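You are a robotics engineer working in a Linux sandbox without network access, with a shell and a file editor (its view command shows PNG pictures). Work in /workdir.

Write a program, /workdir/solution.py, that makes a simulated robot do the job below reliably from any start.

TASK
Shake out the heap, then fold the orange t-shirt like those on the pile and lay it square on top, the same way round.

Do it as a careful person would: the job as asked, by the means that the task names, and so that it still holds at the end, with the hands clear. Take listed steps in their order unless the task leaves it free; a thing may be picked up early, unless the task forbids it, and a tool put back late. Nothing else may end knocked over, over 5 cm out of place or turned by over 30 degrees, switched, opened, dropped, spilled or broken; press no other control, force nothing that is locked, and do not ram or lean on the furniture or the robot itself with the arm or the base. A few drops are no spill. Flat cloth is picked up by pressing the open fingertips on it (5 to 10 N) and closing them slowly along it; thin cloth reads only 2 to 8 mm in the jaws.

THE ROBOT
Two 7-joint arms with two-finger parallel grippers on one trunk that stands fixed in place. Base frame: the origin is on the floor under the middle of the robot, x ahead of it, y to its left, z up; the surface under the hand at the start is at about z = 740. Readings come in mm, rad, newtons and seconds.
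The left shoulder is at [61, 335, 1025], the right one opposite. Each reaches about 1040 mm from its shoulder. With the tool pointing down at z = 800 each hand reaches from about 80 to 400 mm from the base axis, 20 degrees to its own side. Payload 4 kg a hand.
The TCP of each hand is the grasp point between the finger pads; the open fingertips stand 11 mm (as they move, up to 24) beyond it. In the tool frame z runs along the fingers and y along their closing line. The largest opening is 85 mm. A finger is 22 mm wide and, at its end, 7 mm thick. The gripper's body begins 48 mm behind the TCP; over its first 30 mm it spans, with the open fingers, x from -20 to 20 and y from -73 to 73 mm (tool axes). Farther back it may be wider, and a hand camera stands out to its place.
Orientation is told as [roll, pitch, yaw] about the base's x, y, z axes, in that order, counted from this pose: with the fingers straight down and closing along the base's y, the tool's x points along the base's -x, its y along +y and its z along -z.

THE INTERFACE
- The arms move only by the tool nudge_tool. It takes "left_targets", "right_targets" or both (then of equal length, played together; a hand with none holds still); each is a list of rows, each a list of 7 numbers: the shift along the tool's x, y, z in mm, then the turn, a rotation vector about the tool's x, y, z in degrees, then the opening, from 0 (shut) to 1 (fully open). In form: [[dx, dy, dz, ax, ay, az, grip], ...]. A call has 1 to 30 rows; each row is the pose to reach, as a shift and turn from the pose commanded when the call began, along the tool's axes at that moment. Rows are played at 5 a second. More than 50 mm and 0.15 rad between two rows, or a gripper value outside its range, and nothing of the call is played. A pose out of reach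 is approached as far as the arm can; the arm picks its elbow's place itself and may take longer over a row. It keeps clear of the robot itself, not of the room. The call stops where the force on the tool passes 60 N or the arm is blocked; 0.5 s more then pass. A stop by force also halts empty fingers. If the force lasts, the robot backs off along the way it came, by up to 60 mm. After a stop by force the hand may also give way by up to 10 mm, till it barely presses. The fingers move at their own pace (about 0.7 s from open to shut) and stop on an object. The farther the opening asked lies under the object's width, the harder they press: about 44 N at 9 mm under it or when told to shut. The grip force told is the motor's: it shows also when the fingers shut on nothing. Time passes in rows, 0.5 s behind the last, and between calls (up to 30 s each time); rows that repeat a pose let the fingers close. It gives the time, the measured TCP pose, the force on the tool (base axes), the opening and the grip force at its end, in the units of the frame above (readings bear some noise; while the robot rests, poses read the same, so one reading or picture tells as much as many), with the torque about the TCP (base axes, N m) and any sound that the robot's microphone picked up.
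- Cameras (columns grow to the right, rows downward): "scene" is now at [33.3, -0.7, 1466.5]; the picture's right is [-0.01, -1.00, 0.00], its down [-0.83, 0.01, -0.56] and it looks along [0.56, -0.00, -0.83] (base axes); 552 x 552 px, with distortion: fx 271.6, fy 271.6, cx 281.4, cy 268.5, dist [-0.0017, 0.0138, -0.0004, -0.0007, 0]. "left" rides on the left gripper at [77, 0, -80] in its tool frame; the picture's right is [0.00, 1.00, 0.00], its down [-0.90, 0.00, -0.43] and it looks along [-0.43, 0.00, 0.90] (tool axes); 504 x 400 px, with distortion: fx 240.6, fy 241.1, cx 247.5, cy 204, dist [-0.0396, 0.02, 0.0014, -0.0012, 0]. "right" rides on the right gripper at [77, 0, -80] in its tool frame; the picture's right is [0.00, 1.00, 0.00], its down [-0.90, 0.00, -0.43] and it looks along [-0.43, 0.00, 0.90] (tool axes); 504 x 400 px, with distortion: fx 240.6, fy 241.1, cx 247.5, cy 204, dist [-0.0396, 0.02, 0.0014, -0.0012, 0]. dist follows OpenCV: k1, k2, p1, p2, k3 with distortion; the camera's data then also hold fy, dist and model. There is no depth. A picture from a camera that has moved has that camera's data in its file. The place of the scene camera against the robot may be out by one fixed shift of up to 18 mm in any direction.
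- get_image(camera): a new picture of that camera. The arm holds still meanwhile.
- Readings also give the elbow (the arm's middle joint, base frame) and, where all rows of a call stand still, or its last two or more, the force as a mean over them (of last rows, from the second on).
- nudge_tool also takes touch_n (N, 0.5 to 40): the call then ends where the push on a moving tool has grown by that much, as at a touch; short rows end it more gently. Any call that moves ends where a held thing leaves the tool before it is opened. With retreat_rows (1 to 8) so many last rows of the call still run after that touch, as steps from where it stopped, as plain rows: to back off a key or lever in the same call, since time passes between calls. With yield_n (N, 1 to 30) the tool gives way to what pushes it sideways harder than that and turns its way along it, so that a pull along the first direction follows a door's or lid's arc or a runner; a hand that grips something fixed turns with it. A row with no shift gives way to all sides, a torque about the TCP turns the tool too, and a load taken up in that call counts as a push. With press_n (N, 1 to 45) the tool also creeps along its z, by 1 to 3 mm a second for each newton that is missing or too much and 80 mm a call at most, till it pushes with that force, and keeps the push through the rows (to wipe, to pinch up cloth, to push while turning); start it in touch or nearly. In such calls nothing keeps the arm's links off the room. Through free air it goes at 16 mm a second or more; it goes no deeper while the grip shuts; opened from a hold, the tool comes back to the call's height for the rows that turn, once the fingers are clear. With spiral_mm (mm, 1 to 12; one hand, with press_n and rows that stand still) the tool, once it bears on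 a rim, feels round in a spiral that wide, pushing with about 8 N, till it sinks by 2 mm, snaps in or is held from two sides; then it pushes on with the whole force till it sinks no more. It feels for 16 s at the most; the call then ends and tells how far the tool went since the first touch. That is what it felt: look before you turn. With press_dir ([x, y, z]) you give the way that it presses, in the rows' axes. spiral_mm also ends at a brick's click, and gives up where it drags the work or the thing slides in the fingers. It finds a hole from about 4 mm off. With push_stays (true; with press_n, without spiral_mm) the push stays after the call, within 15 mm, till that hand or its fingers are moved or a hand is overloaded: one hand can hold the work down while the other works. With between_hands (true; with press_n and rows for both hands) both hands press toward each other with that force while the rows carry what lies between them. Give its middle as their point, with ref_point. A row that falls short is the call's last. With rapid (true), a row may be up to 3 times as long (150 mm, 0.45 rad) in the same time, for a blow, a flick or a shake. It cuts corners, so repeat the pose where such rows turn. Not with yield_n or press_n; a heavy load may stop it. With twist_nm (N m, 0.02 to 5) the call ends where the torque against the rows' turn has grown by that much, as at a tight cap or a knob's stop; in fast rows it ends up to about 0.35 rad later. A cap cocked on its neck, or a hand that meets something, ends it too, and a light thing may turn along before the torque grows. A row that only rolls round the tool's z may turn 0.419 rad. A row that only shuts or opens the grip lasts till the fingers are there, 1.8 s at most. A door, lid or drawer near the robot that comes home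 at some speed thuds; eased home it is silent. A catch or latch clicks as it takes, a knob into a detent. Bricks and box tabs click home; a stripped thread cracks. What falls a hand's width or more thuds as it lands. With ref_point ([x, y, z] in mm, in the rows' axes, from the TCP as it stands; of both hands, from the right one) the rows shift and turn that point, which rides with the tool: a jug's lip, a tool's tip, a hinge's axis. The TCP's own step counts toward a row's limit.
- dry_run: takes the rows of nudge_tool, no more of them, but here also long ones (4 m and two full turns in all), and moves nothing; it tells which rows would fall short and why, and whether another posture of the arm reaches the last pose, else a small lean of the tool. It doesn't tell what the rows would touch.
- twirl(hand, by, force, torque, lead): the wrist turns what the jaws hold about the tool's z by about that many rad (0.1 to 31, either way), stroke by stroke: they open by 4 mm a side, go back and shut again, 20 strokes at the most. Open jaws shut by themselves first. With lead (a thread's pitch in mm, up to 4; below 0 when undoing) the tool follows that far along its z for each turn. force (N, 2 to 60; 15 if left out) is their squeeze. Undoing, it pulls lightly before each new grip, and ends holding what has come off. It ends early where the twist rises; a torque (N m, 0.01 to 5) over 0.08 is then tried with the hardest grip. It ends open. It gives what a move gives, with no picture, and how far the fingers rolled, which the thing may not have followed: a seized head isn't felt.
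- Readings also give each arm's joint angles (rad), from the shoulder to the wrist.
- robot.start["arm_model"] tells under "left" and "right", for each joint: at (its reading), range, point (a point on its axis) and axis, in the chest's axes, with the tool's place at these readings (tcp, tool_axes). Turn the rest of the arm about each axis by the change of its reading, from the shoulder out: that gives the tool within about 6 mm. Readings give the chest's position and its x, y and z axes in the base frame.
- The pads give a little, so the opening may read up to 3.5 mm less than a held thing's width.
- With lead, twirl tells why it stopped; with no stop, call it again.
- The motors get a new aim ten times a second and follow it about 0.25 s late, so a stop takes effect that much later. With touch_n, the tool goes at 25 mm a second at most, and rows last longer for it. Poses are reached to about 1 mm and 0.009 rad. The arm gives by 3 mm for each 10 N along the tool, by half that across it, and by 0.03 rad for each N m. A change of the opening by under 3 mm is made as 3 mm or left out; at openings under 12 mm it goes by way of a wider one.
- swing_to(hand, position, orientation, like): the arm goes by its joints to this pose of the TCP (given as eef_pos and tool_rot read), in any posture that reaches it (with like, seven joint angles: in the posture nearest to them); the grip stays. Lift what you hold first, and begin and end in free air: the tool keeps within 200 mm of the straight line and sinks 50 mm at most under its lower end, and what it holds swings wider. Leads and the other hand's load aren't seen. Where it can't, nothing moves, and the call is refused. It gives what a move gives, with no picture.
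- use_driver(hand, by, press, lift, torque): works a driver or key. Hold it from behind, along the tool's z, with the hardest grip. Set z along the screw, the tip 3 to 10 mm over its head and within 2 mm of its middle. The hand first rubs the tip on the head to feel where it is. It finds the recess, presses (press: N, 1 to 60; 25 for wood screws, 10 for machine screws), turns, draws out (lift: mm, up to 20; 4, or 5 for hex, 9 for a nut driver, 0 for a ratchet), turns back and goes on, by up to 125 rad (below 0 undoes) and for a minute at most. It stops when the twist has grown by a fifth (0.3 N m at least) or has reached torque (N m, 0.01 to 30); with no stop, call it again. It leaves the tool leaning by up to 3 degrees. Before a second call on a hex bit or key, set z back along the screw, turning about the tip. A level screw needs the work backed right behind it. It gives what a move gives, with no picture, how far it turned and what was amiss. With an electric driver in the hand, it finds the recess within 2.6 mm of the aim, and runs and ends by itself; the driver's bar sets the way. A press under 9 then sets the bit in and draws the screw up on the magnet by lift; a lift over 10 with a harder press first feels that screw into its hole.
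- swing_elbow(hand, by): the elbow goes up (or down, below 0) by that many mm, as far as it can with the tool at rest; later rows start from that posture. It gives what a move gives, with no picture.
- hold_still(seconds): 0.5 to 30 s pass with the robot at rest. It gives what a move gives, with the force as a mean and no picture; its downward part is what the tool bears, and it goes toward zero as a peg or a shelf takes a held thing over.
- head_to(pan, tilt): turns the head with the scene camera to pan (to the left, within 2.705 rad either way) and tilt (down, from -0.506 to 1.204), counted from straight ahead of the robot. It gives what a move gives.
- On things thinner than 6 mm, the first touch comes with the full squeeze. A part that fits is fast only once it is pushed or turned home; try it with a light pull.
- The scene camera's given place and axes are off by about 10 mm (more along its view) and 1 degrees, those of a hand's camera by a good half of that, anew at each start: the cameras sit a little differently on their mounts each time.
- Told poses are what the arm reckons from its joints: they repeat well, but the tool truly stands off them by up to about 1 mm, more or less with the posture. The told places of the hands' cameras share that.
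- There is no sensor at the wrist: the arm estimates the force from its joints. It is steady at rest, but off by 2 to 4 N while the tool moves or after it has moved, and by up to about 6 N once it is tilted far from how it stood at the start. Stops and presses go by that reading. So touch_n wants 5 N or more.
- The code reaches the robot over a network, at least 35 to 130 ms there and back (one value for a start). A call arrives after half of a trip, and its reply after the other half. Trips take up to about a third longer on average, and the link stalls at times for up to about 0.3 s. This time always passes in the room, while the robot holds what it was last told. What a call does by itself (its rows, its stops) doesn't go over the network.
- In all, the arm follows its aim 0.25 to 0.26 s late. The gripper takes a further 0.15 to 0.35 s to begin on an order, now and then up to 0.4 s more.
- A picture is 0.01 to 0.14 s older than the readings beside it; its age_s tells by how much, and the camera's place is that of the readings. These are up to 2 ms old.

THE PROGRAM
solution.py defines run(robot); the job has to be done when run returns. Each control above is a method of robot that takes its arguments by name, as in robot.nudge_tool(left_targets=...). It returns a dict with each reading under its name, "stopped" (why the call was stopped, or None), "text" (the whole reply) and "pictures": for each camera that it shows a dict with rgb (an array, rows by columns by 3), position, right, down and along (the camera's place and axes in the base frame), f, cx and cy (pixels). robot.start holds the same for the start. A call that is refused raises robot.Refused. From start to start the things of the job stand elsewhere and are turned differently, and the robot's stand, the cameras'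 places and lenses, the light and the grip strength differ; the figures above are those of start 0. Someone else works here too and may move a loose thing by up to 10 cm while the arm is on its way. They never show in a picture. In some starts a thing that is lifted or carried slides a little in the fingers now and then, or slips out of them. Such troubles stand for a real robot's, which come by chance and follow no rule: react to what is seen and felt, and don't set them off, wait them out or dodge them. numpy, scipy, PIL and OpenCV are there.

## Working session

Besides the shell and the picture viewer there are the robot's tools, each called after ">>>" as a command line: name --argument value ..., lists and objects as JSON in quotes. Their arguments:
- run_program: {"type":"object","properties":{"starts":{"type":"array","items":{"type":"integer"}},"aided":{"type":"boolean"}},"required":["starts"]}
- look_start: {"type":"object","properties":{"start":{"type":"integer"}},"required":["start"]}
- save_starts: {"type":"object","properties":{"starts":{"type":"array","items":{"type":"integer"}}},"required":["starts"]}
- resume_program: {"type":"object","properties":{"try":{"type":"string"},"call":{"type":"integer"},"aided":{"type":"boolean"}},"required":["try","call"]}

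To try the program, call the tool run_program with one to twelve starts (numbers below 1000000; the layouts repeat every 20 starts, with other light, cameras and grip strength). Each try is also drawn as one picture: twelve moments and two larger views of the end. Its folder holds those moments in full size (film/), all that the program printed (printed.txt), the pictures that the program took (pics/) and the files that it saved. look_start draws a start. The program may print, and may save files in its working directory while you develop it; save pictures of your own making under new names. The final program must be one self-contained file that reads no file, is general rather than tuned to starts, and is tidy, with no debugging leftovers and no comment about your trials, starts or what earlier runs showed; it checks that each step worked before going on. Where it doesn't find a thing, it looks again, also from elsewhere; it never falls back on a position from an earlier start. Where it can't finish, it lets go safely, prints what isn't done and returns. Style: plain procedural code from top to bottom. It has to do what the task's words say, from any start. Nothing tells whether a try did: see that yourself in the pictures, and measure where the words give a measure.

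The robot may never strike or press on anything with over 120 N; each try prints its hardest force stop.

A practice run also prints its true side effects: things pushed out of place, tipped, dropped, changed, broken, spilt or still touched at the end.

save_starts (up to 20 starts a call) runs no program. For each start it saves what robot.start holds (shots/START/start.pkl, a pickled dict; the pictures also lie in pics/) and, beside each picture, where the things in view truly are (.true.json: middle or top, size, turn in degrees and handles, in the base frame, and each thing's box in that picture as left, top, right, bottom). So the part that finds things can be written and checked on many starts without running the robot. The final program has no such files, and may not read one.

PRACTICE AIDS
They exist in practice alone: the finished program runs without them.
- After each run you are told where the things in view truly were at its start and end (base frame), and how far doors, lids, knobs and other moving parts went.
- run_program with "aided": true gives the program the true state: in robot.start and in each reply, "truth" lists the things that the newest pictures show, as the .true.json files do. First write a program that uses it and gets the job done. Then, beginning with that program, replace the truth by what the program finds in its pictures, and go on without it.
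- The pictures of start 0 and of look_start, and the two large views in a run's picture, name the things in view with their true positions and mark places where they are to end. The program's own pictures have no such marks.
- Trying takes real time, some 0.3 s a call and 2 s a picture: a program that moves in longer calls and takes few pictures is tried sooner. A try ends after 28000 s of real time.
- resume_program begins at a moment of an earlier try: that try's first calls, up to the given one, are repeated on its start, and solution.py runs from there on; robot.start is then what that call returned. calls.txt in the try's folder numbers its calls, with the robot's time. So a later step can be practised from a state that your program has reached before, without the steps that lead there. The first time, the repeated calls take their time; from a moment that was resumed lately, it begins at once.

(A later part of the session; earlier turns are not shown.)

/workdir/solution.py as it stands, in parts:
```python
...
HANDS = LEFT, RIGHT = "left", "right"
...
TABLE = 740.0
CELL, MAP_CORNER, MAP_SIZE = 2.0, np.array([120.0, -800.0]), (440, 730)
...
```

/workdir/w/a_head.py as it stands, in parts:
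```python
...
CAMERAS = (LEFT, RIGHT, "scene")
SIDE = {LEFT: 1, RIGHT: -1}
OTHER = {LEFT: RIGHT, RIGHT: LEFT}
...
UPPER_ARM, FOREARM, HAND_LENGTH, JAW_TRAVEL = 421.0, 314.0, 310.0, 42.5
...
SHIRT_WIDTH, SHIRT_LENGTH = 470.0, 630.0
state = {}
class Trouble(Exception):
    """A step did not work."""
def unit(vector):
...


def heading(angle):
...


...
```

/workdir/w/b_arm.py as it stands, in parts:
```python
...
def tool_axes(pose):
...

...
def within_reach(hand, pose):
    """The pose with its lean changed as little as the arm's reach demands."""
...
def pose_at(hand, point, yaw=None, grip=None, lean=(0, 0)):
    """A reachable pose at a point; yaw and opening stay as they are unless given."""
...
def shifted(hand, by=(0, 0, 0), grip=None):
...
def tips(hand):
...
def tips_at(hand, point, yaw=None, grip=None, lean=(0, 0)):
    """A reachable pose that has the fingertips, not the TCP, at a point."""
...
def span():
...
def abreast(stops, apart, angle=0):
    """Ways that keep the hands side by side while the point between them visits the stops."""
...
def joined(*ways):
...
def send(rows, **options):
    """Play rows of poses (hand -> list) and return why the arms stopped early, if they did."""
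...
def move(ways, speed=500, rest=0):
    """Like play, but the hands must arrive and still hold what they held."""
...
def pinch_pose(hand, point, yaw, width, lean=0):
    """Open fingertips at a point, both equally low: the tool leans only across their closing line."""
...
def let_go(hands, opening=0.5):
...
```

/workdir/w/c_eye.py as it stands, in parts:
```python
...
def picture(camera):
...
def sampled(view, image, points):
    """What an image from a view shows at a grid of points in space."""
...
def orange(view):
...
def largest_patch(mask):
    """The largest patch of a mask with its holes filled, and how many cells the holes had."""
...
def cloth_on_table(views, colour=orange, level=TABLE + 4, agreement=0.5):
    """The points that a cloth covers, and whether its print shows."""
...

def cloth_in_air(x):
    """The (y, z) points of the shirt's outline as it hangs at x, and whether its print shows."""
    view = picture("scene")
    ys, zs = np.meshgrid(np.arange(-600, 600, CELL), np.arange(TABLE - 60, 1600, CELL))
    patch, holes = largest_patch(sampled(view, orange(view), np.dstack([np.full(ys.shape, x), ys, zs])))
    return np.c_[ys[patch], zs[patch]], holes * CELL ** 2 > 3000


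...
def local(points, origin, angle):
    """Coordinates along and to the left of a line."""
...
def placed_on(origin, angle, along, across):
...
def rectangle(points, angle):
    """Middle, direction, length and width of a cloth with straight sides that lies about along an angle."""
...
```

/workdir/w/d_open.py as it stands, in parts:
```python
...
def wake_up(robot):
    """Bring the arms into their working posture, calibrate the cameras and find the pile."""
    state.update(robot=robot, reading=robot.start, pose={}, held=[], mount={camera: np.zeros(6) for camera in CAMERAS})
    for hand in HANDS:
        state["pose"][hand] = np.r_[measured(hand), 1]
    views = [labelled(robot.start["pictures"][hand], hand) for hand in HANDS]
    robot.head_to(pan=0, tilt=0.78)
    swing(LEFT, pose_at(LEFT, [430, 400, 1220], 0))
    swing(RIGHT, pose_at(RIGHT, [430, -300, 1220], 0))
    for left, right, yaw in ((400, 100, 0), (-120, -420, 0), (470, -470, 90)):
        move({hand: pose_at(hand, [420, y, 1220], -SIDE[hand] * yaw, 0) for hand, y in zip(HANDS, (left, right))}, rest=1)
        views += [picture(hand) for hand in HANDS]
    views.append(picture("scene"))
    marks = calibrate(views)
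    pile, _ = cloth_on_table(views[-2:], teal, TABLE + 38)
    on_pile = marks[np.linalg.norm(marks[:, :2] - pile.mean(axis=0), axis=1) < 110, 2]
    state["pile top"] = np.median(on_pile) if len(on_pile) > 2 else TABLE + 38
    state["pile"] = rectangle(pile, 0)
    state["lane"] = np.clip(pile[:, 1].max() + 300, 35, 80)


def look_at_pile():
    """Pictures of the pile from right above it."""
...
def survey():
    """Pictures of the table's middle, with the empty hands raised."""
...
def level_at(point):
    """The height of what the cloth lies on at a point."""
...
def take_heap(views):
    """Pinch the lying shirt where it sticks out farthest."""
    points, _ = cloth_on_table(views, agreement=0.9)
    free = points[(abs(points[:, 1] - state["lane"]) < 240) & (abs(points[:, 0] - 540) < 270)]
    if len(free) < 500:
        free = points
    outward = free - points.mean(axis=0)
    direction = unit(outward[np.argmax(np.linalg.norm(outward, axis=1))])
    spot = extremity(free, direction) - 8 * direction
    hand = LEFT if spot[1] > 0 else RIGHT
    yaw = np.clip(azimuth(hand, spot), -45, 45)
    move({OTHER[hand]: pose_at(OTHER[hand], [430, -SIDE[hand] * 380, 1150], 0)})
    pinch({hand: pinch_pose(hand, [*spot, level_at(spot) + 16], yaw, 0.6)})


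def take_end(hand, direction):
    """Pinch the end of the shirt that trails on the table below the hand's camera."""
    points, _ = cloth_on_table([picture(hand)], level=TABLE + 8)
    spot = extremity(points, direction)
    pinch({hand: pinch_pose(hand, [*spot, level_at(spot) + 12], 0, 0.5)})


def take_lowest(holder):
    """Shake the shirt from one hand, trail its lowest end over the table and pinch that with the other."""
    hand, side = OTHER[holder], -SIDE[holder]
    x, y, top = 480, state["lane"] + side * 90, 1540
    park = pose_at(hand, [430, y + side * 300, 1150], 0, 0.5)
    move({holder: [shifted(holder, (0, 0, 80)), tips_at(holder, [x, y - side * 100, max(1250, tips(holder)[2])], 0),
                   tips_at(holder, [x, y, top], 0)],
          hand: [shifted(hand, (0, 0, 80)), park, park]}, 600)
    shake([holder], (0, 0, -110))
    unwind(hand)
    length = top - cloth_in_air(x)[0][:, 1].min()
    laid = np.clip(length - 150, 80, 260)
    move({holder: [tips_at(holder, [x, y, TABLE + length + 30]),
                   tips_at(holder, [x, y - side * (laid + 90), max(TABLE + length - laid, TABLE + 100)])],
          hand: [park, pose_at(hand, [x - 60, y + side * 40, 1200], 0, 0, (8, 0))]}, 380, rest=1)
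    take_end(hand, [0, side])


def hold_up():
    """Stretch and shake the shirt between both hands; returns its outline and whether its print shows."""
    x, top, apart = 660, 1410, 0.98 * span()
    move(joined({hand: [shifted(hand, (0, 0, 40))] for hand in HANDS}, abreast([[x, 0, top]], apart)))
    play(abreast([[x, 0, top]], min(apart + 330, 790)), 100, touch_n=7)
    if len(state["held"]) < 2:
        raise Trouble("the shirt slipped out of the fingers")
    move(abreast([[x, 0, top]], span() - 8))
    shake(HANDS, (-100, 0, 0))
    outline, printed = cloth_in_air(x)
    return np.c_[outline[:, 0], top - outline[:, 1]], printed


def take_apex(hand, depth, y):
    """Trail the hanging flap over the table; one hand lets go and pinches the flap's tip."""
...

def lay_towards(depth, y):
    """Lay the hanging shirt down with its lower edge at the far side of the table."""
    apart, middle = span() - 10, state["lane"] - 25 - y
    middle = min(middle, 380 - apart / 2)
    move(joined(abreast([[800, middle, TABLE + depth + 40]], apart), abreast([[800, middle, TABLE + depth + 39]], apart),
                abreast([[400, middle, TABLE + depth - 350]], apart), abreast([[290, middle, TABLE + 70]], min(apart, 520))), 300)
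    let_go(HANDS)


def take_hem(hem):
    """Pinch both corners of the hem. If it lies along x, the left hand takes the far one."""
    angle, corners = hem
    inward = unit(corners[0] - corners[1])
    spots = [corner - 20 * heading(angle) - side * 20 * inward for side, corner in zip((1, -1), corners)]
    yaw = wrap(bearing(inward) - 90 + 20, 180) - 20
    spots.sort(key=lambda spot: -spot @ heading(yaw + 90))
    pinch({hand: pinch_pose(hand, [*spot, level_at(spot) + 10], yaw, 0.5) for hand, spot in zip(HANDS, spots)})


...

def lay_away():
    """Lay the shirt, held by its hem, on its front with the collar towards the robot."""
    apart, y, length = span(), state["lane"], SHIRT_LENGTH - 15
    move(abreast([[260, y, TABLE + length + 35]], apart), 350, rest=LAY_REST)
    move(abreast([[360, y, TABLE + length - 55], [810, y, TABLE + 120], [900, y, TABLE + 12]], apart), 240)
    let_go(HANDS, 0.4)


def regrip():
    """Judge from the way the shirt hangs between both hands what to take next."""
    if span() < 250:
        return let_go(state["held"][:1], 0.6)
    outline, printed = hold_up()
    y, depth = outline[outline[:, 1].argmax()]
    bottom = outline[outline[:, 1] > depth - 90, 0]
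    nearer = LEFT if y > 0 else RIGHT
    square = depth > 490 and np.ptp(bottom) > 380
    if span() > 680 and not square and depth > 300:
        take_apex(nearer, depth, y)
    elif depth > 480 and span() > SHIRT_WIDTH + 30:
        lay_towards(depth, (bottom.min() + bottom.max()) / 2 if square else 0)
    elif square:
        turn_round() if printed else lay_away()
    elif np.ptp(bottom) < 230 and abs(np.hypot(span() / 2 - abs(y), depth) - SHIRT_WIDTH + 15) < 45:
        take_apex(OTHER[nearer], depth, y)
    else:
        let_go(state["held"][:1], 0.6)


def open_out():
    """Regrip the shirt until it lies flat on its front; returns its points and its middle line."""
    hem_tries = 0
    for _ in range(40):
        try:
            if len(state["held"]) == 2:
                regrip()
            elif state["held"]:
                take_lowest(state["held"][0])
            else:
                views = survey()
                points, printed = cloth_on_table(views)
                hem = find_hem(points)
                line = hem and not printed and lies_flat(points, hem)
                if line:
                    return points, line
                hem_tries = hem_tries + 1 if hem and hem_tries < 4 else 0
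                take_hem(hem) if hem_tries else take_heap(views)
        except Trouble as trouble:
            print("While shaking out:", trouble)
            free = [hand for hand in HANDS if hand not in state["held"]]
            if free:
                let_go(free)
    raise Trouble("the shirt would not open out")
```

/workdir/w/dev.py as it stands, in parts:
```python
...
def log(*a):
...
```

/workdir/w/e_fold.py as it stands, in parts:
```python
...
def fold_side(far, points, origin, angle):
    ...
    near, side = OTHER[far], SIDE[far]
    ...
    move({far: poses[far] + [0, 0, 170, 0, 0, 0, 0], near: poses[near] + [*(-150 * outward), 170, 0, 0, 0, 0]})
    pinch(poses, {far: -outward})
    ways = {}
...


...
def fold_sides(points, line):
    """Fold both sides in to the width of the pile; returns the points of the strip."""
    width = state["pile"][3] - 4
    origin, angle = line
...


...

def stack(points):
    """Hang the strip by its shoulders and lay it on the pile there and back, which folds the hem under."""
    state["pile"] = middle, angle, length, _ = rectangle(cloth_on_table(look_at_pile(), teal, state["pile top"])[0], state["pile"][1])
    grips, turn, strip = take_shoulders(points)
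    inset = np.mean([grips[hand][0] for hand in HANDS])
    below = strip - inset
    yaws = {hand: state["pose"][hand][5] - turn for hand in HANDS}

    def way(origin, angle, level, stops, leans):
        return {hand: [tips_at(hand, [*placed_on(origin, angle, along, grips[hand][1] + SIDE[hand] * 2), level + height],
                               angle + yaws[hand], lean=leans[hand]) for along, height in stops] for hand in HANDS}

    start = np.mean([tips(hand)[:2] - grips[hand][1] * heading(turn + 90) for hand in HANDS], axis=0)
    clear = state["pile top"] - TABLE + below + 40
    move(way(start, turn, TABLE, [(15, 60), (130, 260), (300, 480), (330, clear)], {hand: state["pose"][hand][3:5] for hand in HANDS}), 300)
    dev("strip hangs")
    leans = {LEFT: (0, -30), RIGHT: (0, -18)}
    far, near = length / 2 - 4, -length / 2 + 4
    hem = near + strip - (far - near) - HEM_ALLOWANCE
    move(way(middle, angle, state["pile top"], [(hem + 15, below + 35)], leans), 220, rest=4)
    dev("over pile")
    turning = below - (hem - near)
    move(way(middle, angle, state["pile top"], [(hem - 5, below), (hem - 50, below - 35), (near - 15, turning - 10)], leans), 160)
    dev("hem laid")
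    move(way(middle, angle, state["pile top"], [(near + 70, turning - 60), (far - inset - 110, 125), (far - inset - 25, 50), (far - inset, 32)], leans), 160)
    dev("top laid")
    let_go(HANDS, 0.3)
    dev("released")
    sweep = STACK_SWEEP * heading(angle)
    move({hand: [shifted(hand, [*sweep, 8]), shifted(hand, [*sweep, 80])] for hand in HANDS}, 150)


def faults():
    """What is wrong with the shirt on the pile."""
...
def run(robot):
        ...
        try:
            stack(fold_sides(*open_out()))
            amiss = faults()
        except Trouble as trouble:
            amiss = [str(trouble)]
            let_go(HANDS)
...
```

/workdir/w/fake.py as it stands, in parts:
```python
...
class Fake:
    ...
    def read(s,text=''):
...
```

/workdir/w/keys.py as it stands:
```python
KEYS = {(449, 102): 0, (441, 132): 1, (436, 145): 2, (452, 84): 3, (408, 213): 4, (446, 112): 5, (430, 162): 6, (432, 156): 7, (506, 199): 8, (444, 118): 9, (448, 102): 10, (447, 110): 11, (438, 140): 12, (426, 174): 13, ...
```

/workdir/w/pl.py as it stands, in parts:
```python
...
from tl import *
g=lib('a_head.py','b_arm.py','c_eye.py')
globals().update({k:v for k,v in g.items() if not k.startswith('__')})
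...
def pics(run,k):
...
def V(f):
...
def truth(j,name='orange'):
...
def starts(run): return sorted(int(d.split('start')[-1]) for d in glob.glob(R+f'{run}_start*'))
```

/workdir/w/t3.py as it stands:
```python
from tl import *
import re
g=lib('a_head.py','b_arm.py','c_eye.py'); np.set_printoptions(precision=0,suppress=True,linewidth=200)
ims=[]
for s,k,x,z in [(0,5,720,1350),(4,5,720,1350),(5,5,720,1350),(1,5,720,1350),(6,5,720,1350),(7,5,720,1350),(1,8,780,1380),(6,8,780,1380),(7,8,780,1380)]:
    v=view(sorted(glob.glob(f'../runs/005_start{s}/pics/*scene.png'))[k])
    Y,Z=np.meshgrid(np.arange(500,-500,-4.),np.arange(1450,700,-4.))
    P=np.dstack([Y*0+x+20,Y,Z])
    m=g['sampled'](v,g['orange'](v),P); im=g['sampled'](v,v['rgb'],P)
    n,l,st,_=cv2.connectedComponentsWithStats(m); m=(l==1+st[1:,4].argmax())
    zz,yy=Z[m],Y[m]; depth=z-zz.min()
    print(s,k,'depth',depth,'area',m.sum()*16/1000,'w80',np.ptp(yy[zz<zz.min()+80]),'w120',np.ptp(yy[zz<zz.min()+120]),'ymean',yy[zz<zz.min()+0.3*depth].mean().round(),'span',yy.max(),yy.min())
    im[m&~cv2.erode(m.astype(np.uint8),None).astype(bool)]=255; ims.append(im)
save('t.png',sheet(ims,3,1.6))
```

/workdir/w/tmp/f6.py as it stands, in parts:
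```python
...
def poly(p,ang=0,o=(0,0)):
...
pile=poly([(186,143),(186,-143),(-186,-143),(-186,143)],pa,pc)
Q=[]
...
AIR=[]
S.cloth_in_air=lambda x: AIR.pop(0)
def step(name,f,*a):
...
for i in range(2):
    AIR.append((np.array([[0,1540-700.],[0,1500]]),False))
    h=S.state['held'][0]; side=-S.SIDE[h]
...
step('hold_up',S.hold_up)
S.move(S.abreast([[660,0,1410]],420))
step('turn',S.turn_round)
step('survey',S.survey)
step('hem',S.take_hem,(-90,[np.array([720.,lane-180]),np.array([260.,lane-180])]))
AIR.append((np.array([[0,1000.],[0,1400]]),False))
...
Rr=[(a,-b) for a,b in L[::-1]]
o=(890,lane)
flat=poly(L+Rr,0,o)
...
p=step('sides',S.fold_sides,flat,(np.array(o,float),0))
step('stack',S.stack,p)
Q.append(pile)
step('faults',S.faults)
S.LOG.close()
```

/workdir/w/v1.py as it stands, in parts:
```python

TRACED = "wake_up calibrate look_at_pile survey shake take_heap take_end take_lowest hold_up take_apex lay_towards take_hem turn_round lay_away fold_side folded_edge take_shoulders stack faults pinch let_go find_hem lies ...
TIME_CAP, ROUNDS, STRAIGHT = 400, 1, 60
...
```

View /workdir/w/tmp/o.png

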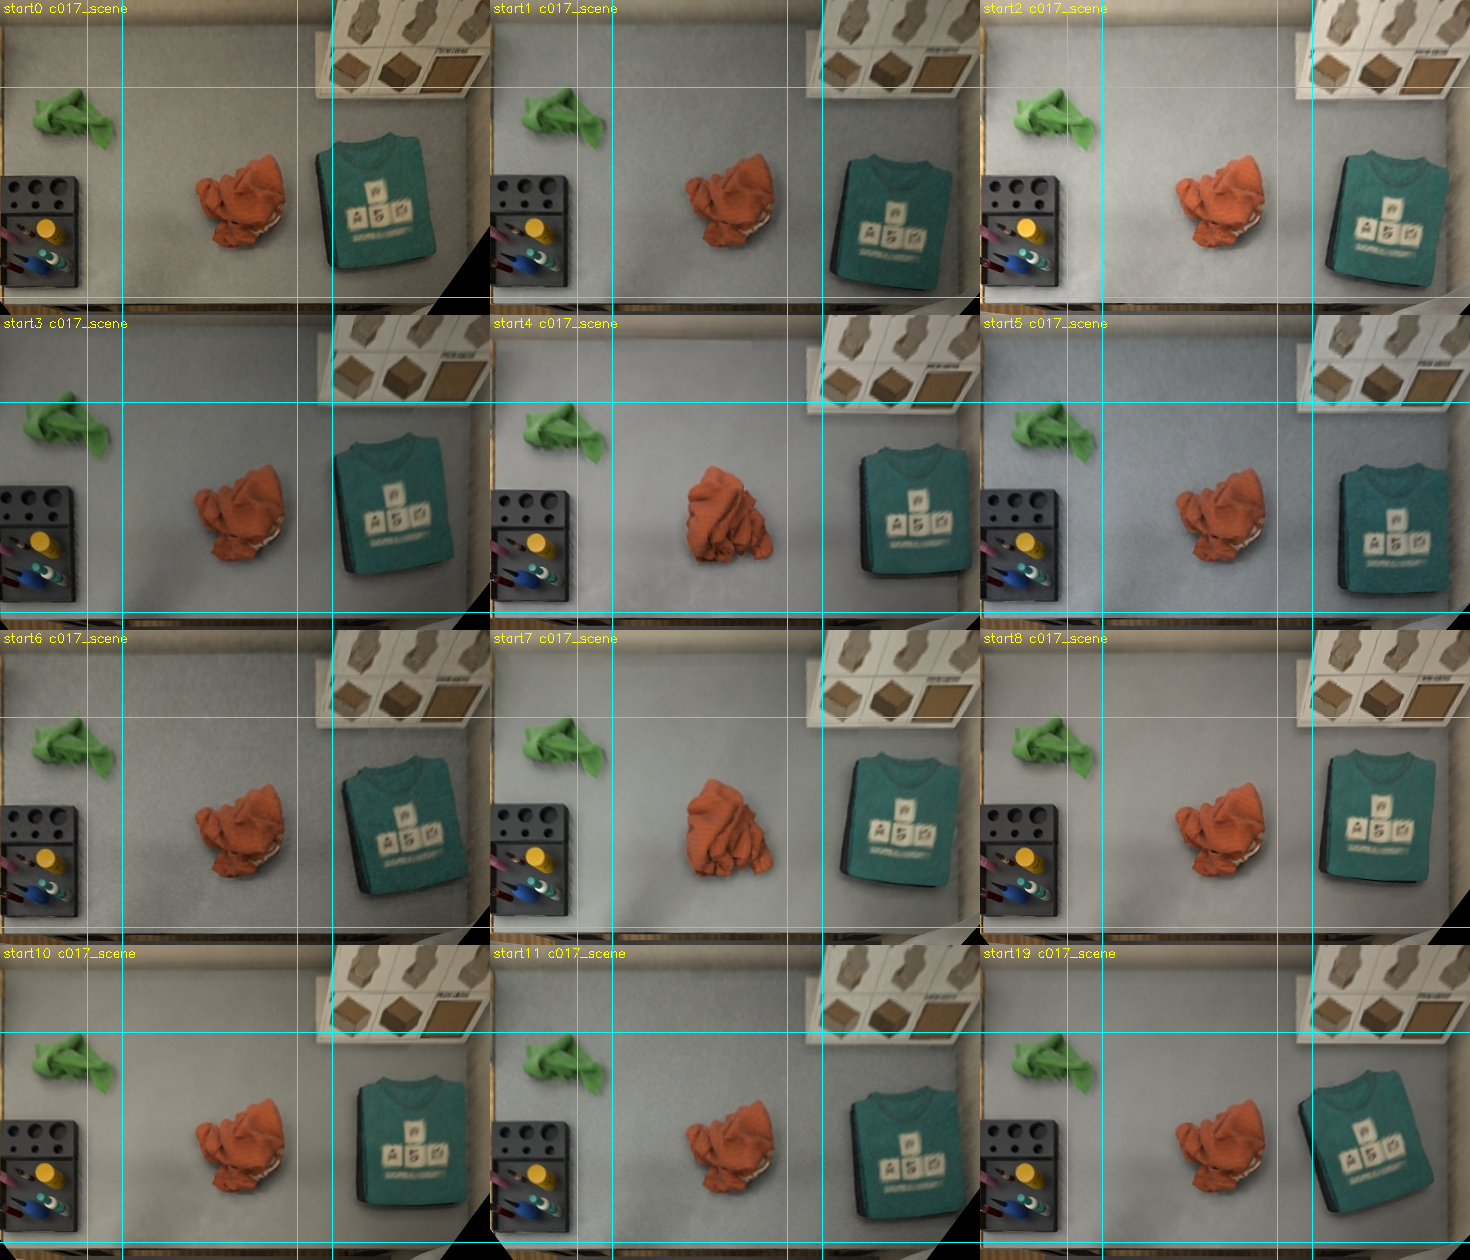

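```bash
cd /workdir/w; cp ../solution.py tmp/solution_008.py; python3 - <<'E'
import re
def sub(path, old, new, count=1):
    s=open(path).read(); assert old in s, (path, old); open(path,'w').write(s.replace(old,new,count))
def replace_def(path, name, new):
    s=open(path).read()
    m=re.search(r'^def '+name+r'\(.*?(?=^def |^# ----|\Z)', s, re.S|re.M); assert m, name
    tail='\n\n' if m.end()<len(s) else ''
    open(path,'w').write(s[:m.start()]+(new.strip('\n')+'\n'+tail if new else '')+s[m.end():])
open('/workdir/w/ed.py','w').write('''import re
def sub(path, old, new, count=1):
    s=open(path).read(); assert old in s, (path, old); open(path,'w').write(s.replace(old,new,count))
def replace_def(path, name, new):
    s=open(path).read()
    m=re.search(r'^def '+name+r'\\(.*?(?=^def |^# ----|\\Z)', s, re.S|re.M); assert m, name
    tail='\\n\\n' if m.end()<len(s) else ''
    open(path,'w').write(s[:m.start()]+(new.strip('\\n')+'\\n'+tail if new else '')+s[m.end():])
''')
replace_def('c_eye.py','cloth_in_air','''
def cloth_in_air(x, top):
    """The shirt as it hangs at x: the y and the depth below a height of its points, and whether its print shows."""
    view = picture("scene")
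    ys, depths = np.meshgrid(np.arange(-600, 600, CELL), np.arange(-60, top - TABLE + 60, CELL))
    mask = sampled(view, orange(view), np.dstack([np.full(ys.shape, x), ys, top - depths]))
    patch, _ = largest_patch(mask)
    chest = (abs(ys) < 110) & (depths > 50) & (depths < depths[patch].max() - 100)
    return np.c_[ys[patch], depths[patch]], (chest & (mask == 0)).sum() * CELL ** 2 > 2500
''')
E
cat > tmp/h2.py <<'E'
import sys; sys.path.insert(0,'/workdir/w')
from pl import *
run=sys.argv[1]
for k in starts(run):
  for f,j in pics(run,k):
    if j['who'][-1:]!=['hold_up']: continue
    v=V(f); t=truth(j)
    tp={h:np.array(j['tips'][h]) for h in HANDS}
    lab=''
    if t and 'own_corners' in t:
        oc=np.array(t['own_corners'])
        for h in HANDS:
            d=np.linalg.norm(oc-tp[h],axis=1); lab+='HhsS'[d.argmin()]+f'{d.min():<4.0f}'
        low='HhsS'[oc[:,2].argmin()]
    g['picture']=lambda c:v
    o,pr=g['cloth_in_air'](660,1410)
    sp=np.linalg.norm(tp[LEFT]-tp[RIGHT])
    y,depth=o[o[:,1].argmax()]
    body=o[abs(o[:,1]-330)<60,0]; bottom=o[o[:,1]>depth-90,0]
    hand=np.array([np.sign(y)*sp/2,0]); mid=np.linspace(hand,[y,depth],9)[2:-2]
    gap=max(np.linalg.norm(o-m,axis=1).min() for m in mid)
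    bare=(110*2*(depth-150))-4*((abs(o[:,0])<110)&(o[:,1]>50)&(o[:,1]<depth-100)).sum()
    print(f'{k:2d} {f[-14:-10]} {lab} low {low} span {sp:.0f} depth {depth:.0f} y {y:5.0f} body {np.ptp(body) if len(body) else 0:4.0f} bottom {np.ptp(bottom):4.0f} gap {gap:3.0f} near {np.linalg.norm(hand-[y,depth]):.0f} printed {pr}')
E
python3 tmp/h2.py 008 | sort -k3,3 | awk '{print}' | cut -c1-150
```

```text
 7 c032 H2   s14   low S span 777 depth 458 y   124 body  378 bottom  246 gap  89 near 529 printed False
 1 c071 H21  h13   low S span 436 depth 614 y    18 body  450 bottom  346 gap   1 near 646 printed False
 7 c056 H22  h28   low s span 474 depth 624 y    52 body  462 bottom  542 gap   1 near 651 printed False
 8 c086 H23  h12   low s span 441 depth 656 y    56 body  514 bottom  504 gap   1 near 676 printed False
 6 c072 H25  h15   low S span 413 depth 614 y  -114 body  460 bottom  366 gap   1 near 621 printed False
 4 c056 H27  h44   low S span 458 depth 630 y  -102 body  480 bottom  556 gap   1 near 643 printed False
19 c072 H30  h14   low S span 448 depth 624 y    24 body  474 bottom  534 gap   1 near 655 printed False
 2 c114 H32  h14   low S span 440 depth 618 y    24 body  490 bottom  402 gap   1 near 648 printed False
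10 c071 H32  h23   low s span 424 depth 642 y    60 body  498 bottom  502 gap   1 near 660 printed False
 0 c071 H38  h16   low S span 429 depth 640 y    34 body  512 bottom  512 gap   1 near 665 printed False
 3 c071 H38  h15   low s span 430 depth 618 y    80 body  532 bottom  492 gap   1 near 633 printed False
 5 c072 H38  h10   low s span 427 depth 630 y   -88 body  492 bottom  504 gap   1 near 642 printed False
11 c071 H39  h6    low S span 422 depth 638 y   -94 body  494 bottom  502 gap   1 near 649 printed False
 4 c032 H9   s18   low S span 757 depth 428 y   136 body  370 bottom  264 gap  98 near 492 printed False
 6 c099 S154 h42   low s span 716 depth 392 y    -6 body  414 bottom  348 gap   1 near 527 printed False
 6 c085 S159 h15   low H span 701 depth 290 y   -48 body   82 bottom  350 gap  24 near 419 printed False
 6 c110 S162 H28   low s span 631 depth 508 y  -252 body  622 bottom  534 gap   1 near 512 printed True
 4 c043 S26  s17   low H span 641 depth 510 y   174 body  454 bottom  436 gap  45 near 531 printed True
 7 c043 S31  s14   low H span 653 depth 522 y   198 body  462 bottom  440 gap  42 near 538 printed True
 1 c118 S44  h76   low s span 676 depth 440 y    18 body  294 bottom  178 gap   1 near 544 printed True
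 1 c084 S80  h15   low s span 770 depth 356 y   -88 body  260 bottom  266 gap  86 near 464 printed False
 1 c095 S83  H29   low s span 598 depth 676 y   192 body  676 bottom  126 gap   1 near 684 printed True
 2 c073 h10  S53   low s span 779 depth 512 y   104 body  440 bottom  240 gap  93 near 586 printed True
 2 c052 h16  s16   low S span 598 depth 590 y  -136 body  600 bottom  172 gap   1 near 612 printed True
 3 c056 h21  H32   low s span 474 depth 598 y    50 body  482 bottom  550 gap   1 near 627 printed True
 1 c056 h25  H28   low s span 470 depth 606 y   -68 body  462 bottom  552 gap   1 near 629 printed True
10 c056 h25  H31   low S span 479 depth 606 y    62 body  478 bottom  556 gap   1 near 631 printed True
 2 c098 h27  H30   low S span 474 depth 610 y   -80 body  450 bottom  532 gap   1 near 630 printed True
 8 c056 h27  H31   low s span 503 depth 602 y    54 body  472 bottom  532 gap   1 near 634 printed True
 6 c156 h30  H30   low S span 464 depth 610 y    70 body  482 bottom  588 gap   1 near 631 printed True
19 c056 h30  H34   low s span 484 depth 600 y    52 body  462 bottom  534 gap   1 near 629 printed True
 0 c056 h32  H31   low S span 466 depth 624 y    62 body  482 bottom  578 gap   1 near 647 printed True
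 6 c056 h34  H34   low s span 472 depth 604 y    54 body  480 bottom  568 gap   1 near 631 printed True
11 c056 h34  H33   low S span 440 depth 624 y    76 body  480 bottom  570 gap   0 near 640 printed True
 5 c057 h35  H31   low s span 455 depth 594 y   -70 body  470 bottom  564 gap   1 near 615 printed True
 8 c070 h40  H38   low S span 479 depth 560 y    18 body  524 bottom  538 gap   1 near 602 printed True
 2 c041 h6   S22   low s span 688 depth 444 y   -16 body  306 bottom  214 gap   1 near 552 printed True
 6 c132 s13  H9    low S span 782 depth 514 y  -164 body  482 bottom  266 gap  95 near 562 printed True
 6 c143 s14  S24   low H span 718 depth 508 y   234 body  482 bottom  480 gap  62 near 523 printed False
 1 c155 s256 H9    low h span 711 depth 516 y  -214 body  662 bottom  172 gap   1 near 535 printed True
 2 c084 s26  S47   low h span 639 depth 510 y  -240 body  464 bottom  454 gap  44 near 516 printed False
 5 c032 s26  H7    low S span 716 depth 486 y  -166 body  460 bottom  312 gap  77 near 523 printed True
 1 c131 s262 h77   low H span 671 depth 392 y   324 body  658 bottom  654 gap   1 near 392 printed False
 1 c144 s265 h24   low H span 702 depth 422 y  -222 body  632 bottom  622 gap  11 near 441 printed False
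 3 c032 s27  H13   low S span 776 depth 496 y  -162 body  468 bottom  274 gap 101 near 545 printed True
 3 c043 s27  S97   low H span 582 depth 548 y  -158 body  492 bottom  458 gap   4 near 564 printed False
 5 c043 s27  S23   low H span 677 depth 486 y  -170 body  474 bottom  464 gap  61 near 514 printed False
 0 c032 s28  H6    low S span 779 depth 500 y  -152 body  460 bottom  278 gap  82 near 554 printed True
 0 c043 s29  S27   low H span 710 depth 520 y  -212 body  476 bottom  464 gap  65 near 539 printed False
 1 c032 s29  H10   low S span 759 depth 480 y  -152 body  436 bottom  288 gap  90 near 531 printed True
 1 c043 s29  S20   low H span 694 depth 496 y  -170 body  472 bottom  460 gap  68 near 527 printed False
 6 c032 s29  H3    low S span 780 depth 504 y  -160 body  488 bottom  266 gap  85 near 554 printed True
 6 c043 s29  S30   low H span 696 depth 508 y  -212 body  474 bottom  464 gap  59 near 526 printed False
11 c032 s29  H26   low S span 749 depth 522 y  -162 body  488 bottom  240 gap  96 near 564 printed True
11 c043 s29  S26   low H span 696 depth 500 y  -172 body  476 bottom  466 gap  68 near 530 printed False
19 c032 s29  H24   low S span 781 depth 498 y  -160 body  476 bottom  292 gap  87 near 549 printed True
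19 c043 s31  S19   low H span 699 depth 498 y   220 body  468 bottom  456 gap  55 near 515 printed False
 8 c032 s32  H28   low S span 780 depth 528 y  -180 body  504 bottom  260 gap  93 near 568 printed True
 8 c043 s33  S51   low H span 672 depth 522 y   214 body  466 bottom  464 gap  63 near 536 printed False
10 c032 s33  H26   low S span 737 depth 494 y  -170 body  434 bottom  272 gap  84 near 532 printed True
10 c043 s34  S37   low H span 642 depth 524 y  -182 body  478 bottom  462 gap  42 near 542 printed False
```

```bash
cd /workdir/w; python3 - <<'E'
from ed import *
replace_def('b_arm.py','pinch','''
def rub(anchors, opening):
    """Press the fingertips down and change their opening. The finger that an anchor points to stays put."""
    rows = {}
    for hand, anchor in anchors.items():
        start = state["pose"][hand]
        closing, change = heading(start[5] + 90), opening - start[6]
        travel = np.r_[np.copysign(JAW_TRAVEL, closing @ anchor) * -change * closing, 0, 0, 0, 0, change]
        rows[hand] = [start + share * travel for share in (0, 0, 0, 0, 0, 0.25, 0.5, 0.75, 1, 1)]
    down = unit(sum(-tool_axes(state["pose"][hand])[2] for hand in anchors))
    send(rows, press_n=7, press_dir=down.tolist())


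def pinch(poses, anchors):
    """Come down on the cloth and gather it between the fingertips."""
    move({hand: [within_reach(hand, pose + [0, 0, height, 0, 0, 0, 0]) for height in (85, 40, 14)] + [pose]
          for hand, pose in poses.items()})
    rub(anchors, 0)
    state["held"] += [hand for hand in poses if 0.7 < state["reading"][hand + "_opening"]]
    if not set(poses) <= set(state["held"]):
        raise Trouble("a pinch caught no cloth")


def unpinch(anchors, opening):
    """Open the fingers on the cloth, which draws the pleat between them flat again."""
    state["held"] = []
    rub(anchors, opening)


def inwards():
    """For each hand, the level direction towards the other."""
    return {hand: unit((tips(OTHER[hand]) - tips(hand))[:2]) for hand in HANDS}
''')
sub('d_open.py','+ 300, 35, 80)','+ 300, 68, 85)')
sub('d_open.py','''[*spot, level_at(spot) + 16], yaw, 0.6)})''','''[*spot, level_at(spot) + 16], yaw, 0.6)}, {hand: -direction})''')
sub('d_open.py','''[*spot, level_at(spot) + 12], 0, 0.5)})''','''[*spot, level_at(spot) + 12], 0, 0.5)}, {hand: points.mean(axis=0) - spot})''')
sub('d_open.py','length = top - cloth_in_air(x)[0][:, 1].min()','length = cloth_in_air(x, top)[0][:, 1].max()')
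sub('d_open.py','''    outline, printed = cloth_in_air(x)
    return np.c_[outline[:, 0], top - outline[:, 1]], printed
''','''    return cloth_in_air(x, top)
''')
sub('d_open.py','''    pinch({hand: pinch_pose(hand, [*spot, level_at(spot) + 10], yaw, 0.5) for hand, spot in zip(HANDS, spots)})''',
'''    pinch({hand: pinch_pose(hand, [*spot, level_at(spot) + 10], yaw, 0.5) for hand, spot in zip(HANDS, spots)},
          {hand: -SIDE[hand] * heading(yaw + 90) for hand in HANDS})''')
replace_def('d_open.py','lay_towards','''
def lay_towards(depth, y):
    """Lay the hanging shirt down with its lower edge at the far side of the table."""
    apart = span() - 10
    middle = min(state["lane"] - 30 - y, 380 - apart / 2)
    move(abreast([[720, middle, TABLE + depth + 40]], apart), 300, rest=2)
    move(joined(abreast([[400, middle, TABLE + depth - 270]], apart), abreast([[310, middle, TABLE + 80]], min(apart, 520))), 300)
    let_go(HANDS)
''')
replace_def('d_open.py','turn_round','''
def lay_sideways(depth, offset):
    """Turn the hanging shirt a quarter round and lay it down with its lower edge towards the pile."""
    apart, y = min(span() - 10, 660), state["lane"] - 190
    x = np.clip(550 + offset, 560, 590)
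    move(joined(abreast([[620, y + 60, TABLE + depth + 70]], apart, 45), abreast([[x, y, TABLE + depth + 50]], apart, 90)), 400, rest=2)
    move(joined(abreast([[x, y + 260, TABLE + depth - 220]], min(apart, 600), 90), abreast([[x - 20, y + 330, TABLE + 90]], 460, 90)), 300)
    let_go(HANDS)
''')
replace_def('d_open.py','lay_away','''
def lay_away():
    """Lay the shirt, held by its hem, on its front with the collar towards the robot."""
    apart, y, length = span(), state["lane"], SHIRT_LENGTH - 15
    move(abreast([[225, y, TABLE + length + 35]], apart), 350, rest=4)
    move(abreast([[325, y, TABLE + length - 55], [770, y, TABLE + 120], [860, y, TABLE + 12]], apart), 240)
    unpinch(inwards(), 0.45) if UNPINCH else let_go(HANDS, 0.4)
    move({hand: [shifted(hand, (0, 0, 40)), shifted(hand, (-40, -SIDE[hand] * 50, 110))] for hand in HANDS}, 240)
''')
replace_def('d_open.py','regrip','''
def regrip():
    """Judge from the way the shirt hangs between both hands what to take next."""
    if span() < 250:
        return let_go(state["held"][:1], 0.6)
    outline, printed = hold_up()
    apex = y, depth = outline[outline[:, 1].argmax()]
    bottom = outline[outline[:, 1] > depth - 90, 0]
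    body = outline[abs(outline[:, 1] - min(330, depth)) < 60, 0]
    hollow = {hand: max(np.linalg.norm(outline - point, axis=1).min()
                        for point in np.linspace([SIDE[hand] * span() / 2, 0], apex, 9)[2:-2]) for hand in HANDS}
    upright = abs(np.ptp(body) - SHIRT_WIDTH - 10) < 65
    by_hem = upright and span() < 540 and depth > 550 and np.ptp(bottom) > 330
    by_sleeves = upright and span() >= 540 and depth > 460 and np.ptp(bottom) > 400
    pointed = depth > 410 and np.ptp(bottom) < 360
    if by_hem and not printed:
        lay_away()
    elif by_sleeves:
        (lay_towards if printed else lay_sideways)(depth, (bottom.min() + bottom.max()) / 2)
    elif pointed and np.ptp(body) > 560:
        take_apex(RIGHT if y > 0 else LEFT, depth, y)
    elif pointed and span() > 640 and max(hollow.values()) > 45:
        take_apex(max(HANDS, key=hollow.get), depth, y)
    else:
        let_go(state["held"][:1], 0.6)
''')
sub('d_open.py','hem_tries = hem_tries + 1 if hem and hem_tries < 4 else 0','hem_tries = hem_tries + 1 if hem and not printed and hem_tries < 4 else 0')
sub('e_fold.py','pinch(poses, {far: -outward})','pinch(poses, {far: -outward, near: along})')
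sub('e_fold.py','width = state["pile"][3] - 4','width = state["pile"][3] + 2')
replace_def('e_fold.py','take_shoulders','''
def fold_across(points):
    """Turn the hem over onto the back, so that the packet is as long as the pile."""
    middle, angle, length, width = rectangle(points, 0)
    along, across = local(points, middle, angle)
    end = 1 if MODE == "G" else -1
    crease = -length / 2 + state["pile"][2] + 10 + end * BEND
    poses = {}
    for hand in HANDS:
        side = SIDE[hand]
        last = end * ((end * along[abs(across - side * (width / 2 - 40)) < 15]).max() - (22 if end > 0 else 55))
        edge = (side * across[abs(along - last) < 8]).max()
        poses[hand] = pinch_pose(hand, [*placed_on(middle, angle, last, side * (edge - (24 if end > 0 else 30))), TABLE + 16], angle, 0.5)
    move({hand: pose + [0, 0, 170, 0, 0, 0, 0] for hand, pose in poses.items()})
    pinch(poses, {hand: -SIDE[hand] * heading(angle + 90) for hand in HANDS})
    ways = {}
    for hand in HANDS:
        start = tips(hand)[:2]
        reach = local(start, middle, angle)[0] - crease
        ways[hand] = [tips_at(hand, [*placed_on(start, angle, reach * (np.cos(turn) - 1), SIDE[hand] * 2),
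                                     TABLE + 8 + 27 * turn / np.pi + 0.7 * abs(reach) * np.sin(turn)])
                      for turn in np.radians([30, 60, 90, 120, 150, 180])]
    move(ways, 220)
    let_go(HANDS, 0.3)
    move({hand: [shifted(hand, [*(-15 * end * heading(angle)), 12]), shifted(hand, [*(-15 * end * heading(angle)), 90])] for hand in HANDS}, 240)
    return cloth_on_table(survey(), level=TABLE + 14)[0]


def take_crease(points):
    """Pinch the packet at both ends of its crease and lift it; returns where the fingers hold it and its length."""
    middle, angle, length, width = rectangle(points, 0)
    along, across = local(points, middle, angle)
    end = 1 if MODE == "G" else -1
    poses, anchors = {}, {}
    for hand in HANDS:
        side = SIDE[hand]
        y = side * (width / 2 - 36)
        edge = (end * along[abs(across - y) < 12]).max()
        if GRIP == "across":
            spot = placed_on(middle, angle, end * (edge - 18), side * (width / 2 - 26))
            poses[hand] = pinch_pose(hand, [*spot, TABLE + 18], angle, 0.55)
            anchors[hand] = -side * heading(angle + 90)
        else:
            spot = placed_on(middle, angle, end * (edge - (15 if GRIP == "edge" else 32)), y)
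            lean = -end * (8 if GRIP == "edge" else 0) * heading(angle) + {LEFT: -22, RIGHT: 0}[hand] * heading(angle + 90)
            poses[hand] = tips_at(hand, [*spot, TABLE + (12 if GRIP == "edge" else 18)], angle - side * 90, 0.6, lean)
            anchors[hand] = -end * heading(angle)
    move({hand: pose + [0, SIDE[hand] * 30, 170, 0, 0, 0, 0] for hand, pose in poses.items()})
    pinch(poses, anchors)
    dev("pinched")
    grips = {hand: np.subtract(local(tips(hand)[:2], middle, angle), [end * length / 2, 0]) * [-end, 1] for hand in HANDS}
    yaws = {hand: state["pose"][hand][5] - angle for hand in HANDS}
    below = length - np.mean([grips[hand][0] for hand in HANDS])
    move({hand: [shifted(hand, [*(-end * back * heading(angle)), up]) for back, up in
                 ((0, 50), (30, 190), (60, below + state["pile top"] - TABLE + 50))] for hand in HANDS}, 240, rest=2)
    return grips, yaws, length
''')
replace_def('e_fold.py','stack','''
def stack(points):
    """Carry the packet by its crease and lay it on the pile, collar first."""
    state["pile"] = middle, angle, _, _ = rectangle(cloth_on_table(look_at_pile(), teal, state["pile top"])[0], state["pile"][1])
    grips, yaws, length = take_crease(points)
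    dev("strip hangs")
    inset = np.mean([grips[hand][0] for hand in HANDS])
    below, last = length - inset, inset - length / 2
    leans = {LEFT: np.array([0, -30]), RIGHT: np.array([0, -18])}

    def way(stops):
        return {hand: [tips_at(hand, [*placed_on(middle, angle, along, grips[hand][1] + SIDE[hand] * 2), state["pile top"] + height],
                               angle + yaws[hand], lean=leans[hand] + [forward, 0]) for along, height, forward in stops] for hand in HANDS}

    move(way([(length / 2 + 5, below + 40, 0)]), 220, rest=5)
    dev("over pile")
    tilt = 14 if MODE == "G" else 8 * (GRIP == "edge")
    move(way([(length / 2 - 15, below - 15, 0), (last + 60, 65, tilt), (last + 12, 32, tilt), (last, 22, tilt)]), 160)
    dev("top laid")
    if MODE == "F":
        unpinch(inwards() if GRIP == "across" else {hand: heading(angle) for hand in HANDS}, 0.55)
        sweep = 0 * heading(angle)
    else:
        let_go(HANDS, 0.3)
        sweep = -30 * heading(angle)
    dev("released")
    move({hand: [shifted(hand, [*sweep, 2]), shifted(hand, [*sweep, 80])] for hand in HANDS}, 150)
    state["pats"] = way([(last - 10, 80, 0), (last - 10, 30, 0)])
''')
sub('e_fold.py','stack(fold_sides(*open_out()))','stack(fold_across(fold_sides(*open_out())))')
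sub('e_fold.py','''            amiss = faults()
''','''            amiss = faults()
            dev("pat")
''')
open('v1.py','w').write('''
TRACED = "wake_up calibrate look_at_pile survey shake take_heap take_end take_lowest hold_up take_apex lay_towards take_hem lay_sideways lay_away fold_side folded_edge fold_across take_crease stack faults pinch unpinch let_go find_hem lies_flat rectangle cloth_on_table"
TIME_CAP, ROUNDS, STRAIGHT = 300, 1, 60
FOLD_ALLOWANCE, FOLD_SWEEP, BEND = (10, 10), 15, 10
def dev(what):
    log("  DEV", what)
    for c in {"pinched": HANDS, "strip hangs": ["scene"], "over pile": ["scene"] * 2, "top laid": CAMERAS, "released": HANDS}.get(what, []):
        picture(c)
    if what == "pat":
        p = {h: [np.r_[q[:6], 0] for q in state["pats"][h]] for h in HANDS}
        move({h: [p[h][0] + [0, 0, 120, 0, 0, 0, 0]] + p[h] for h in HANDS})
        rub({h: heading(0) for h in HANDS}, 0)
        move({h: shifted(h, (0, 0, 80)) for h in HANDS}, 200)
        faults()
    if what.startswith("overhang"):
        print(what)
        c = state["pile"][0]
        move({LEFT: pose_at(LEFT, [c[0], c[1] + 380, 960], -90, 0, (0, -55)), RIGHT: pose_at(RIGHT, [c[0] - 60, c[1], 1150], 0, 0, (12, 0))})
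        for c in CAMERAS: picture(c)
def vary(robot):
    global GRIP, MODE, UNPINCH
    k = KEYS.get(tuple(np.round(robot.start["left_eef_pos"][:2]).astype(int)), 0)
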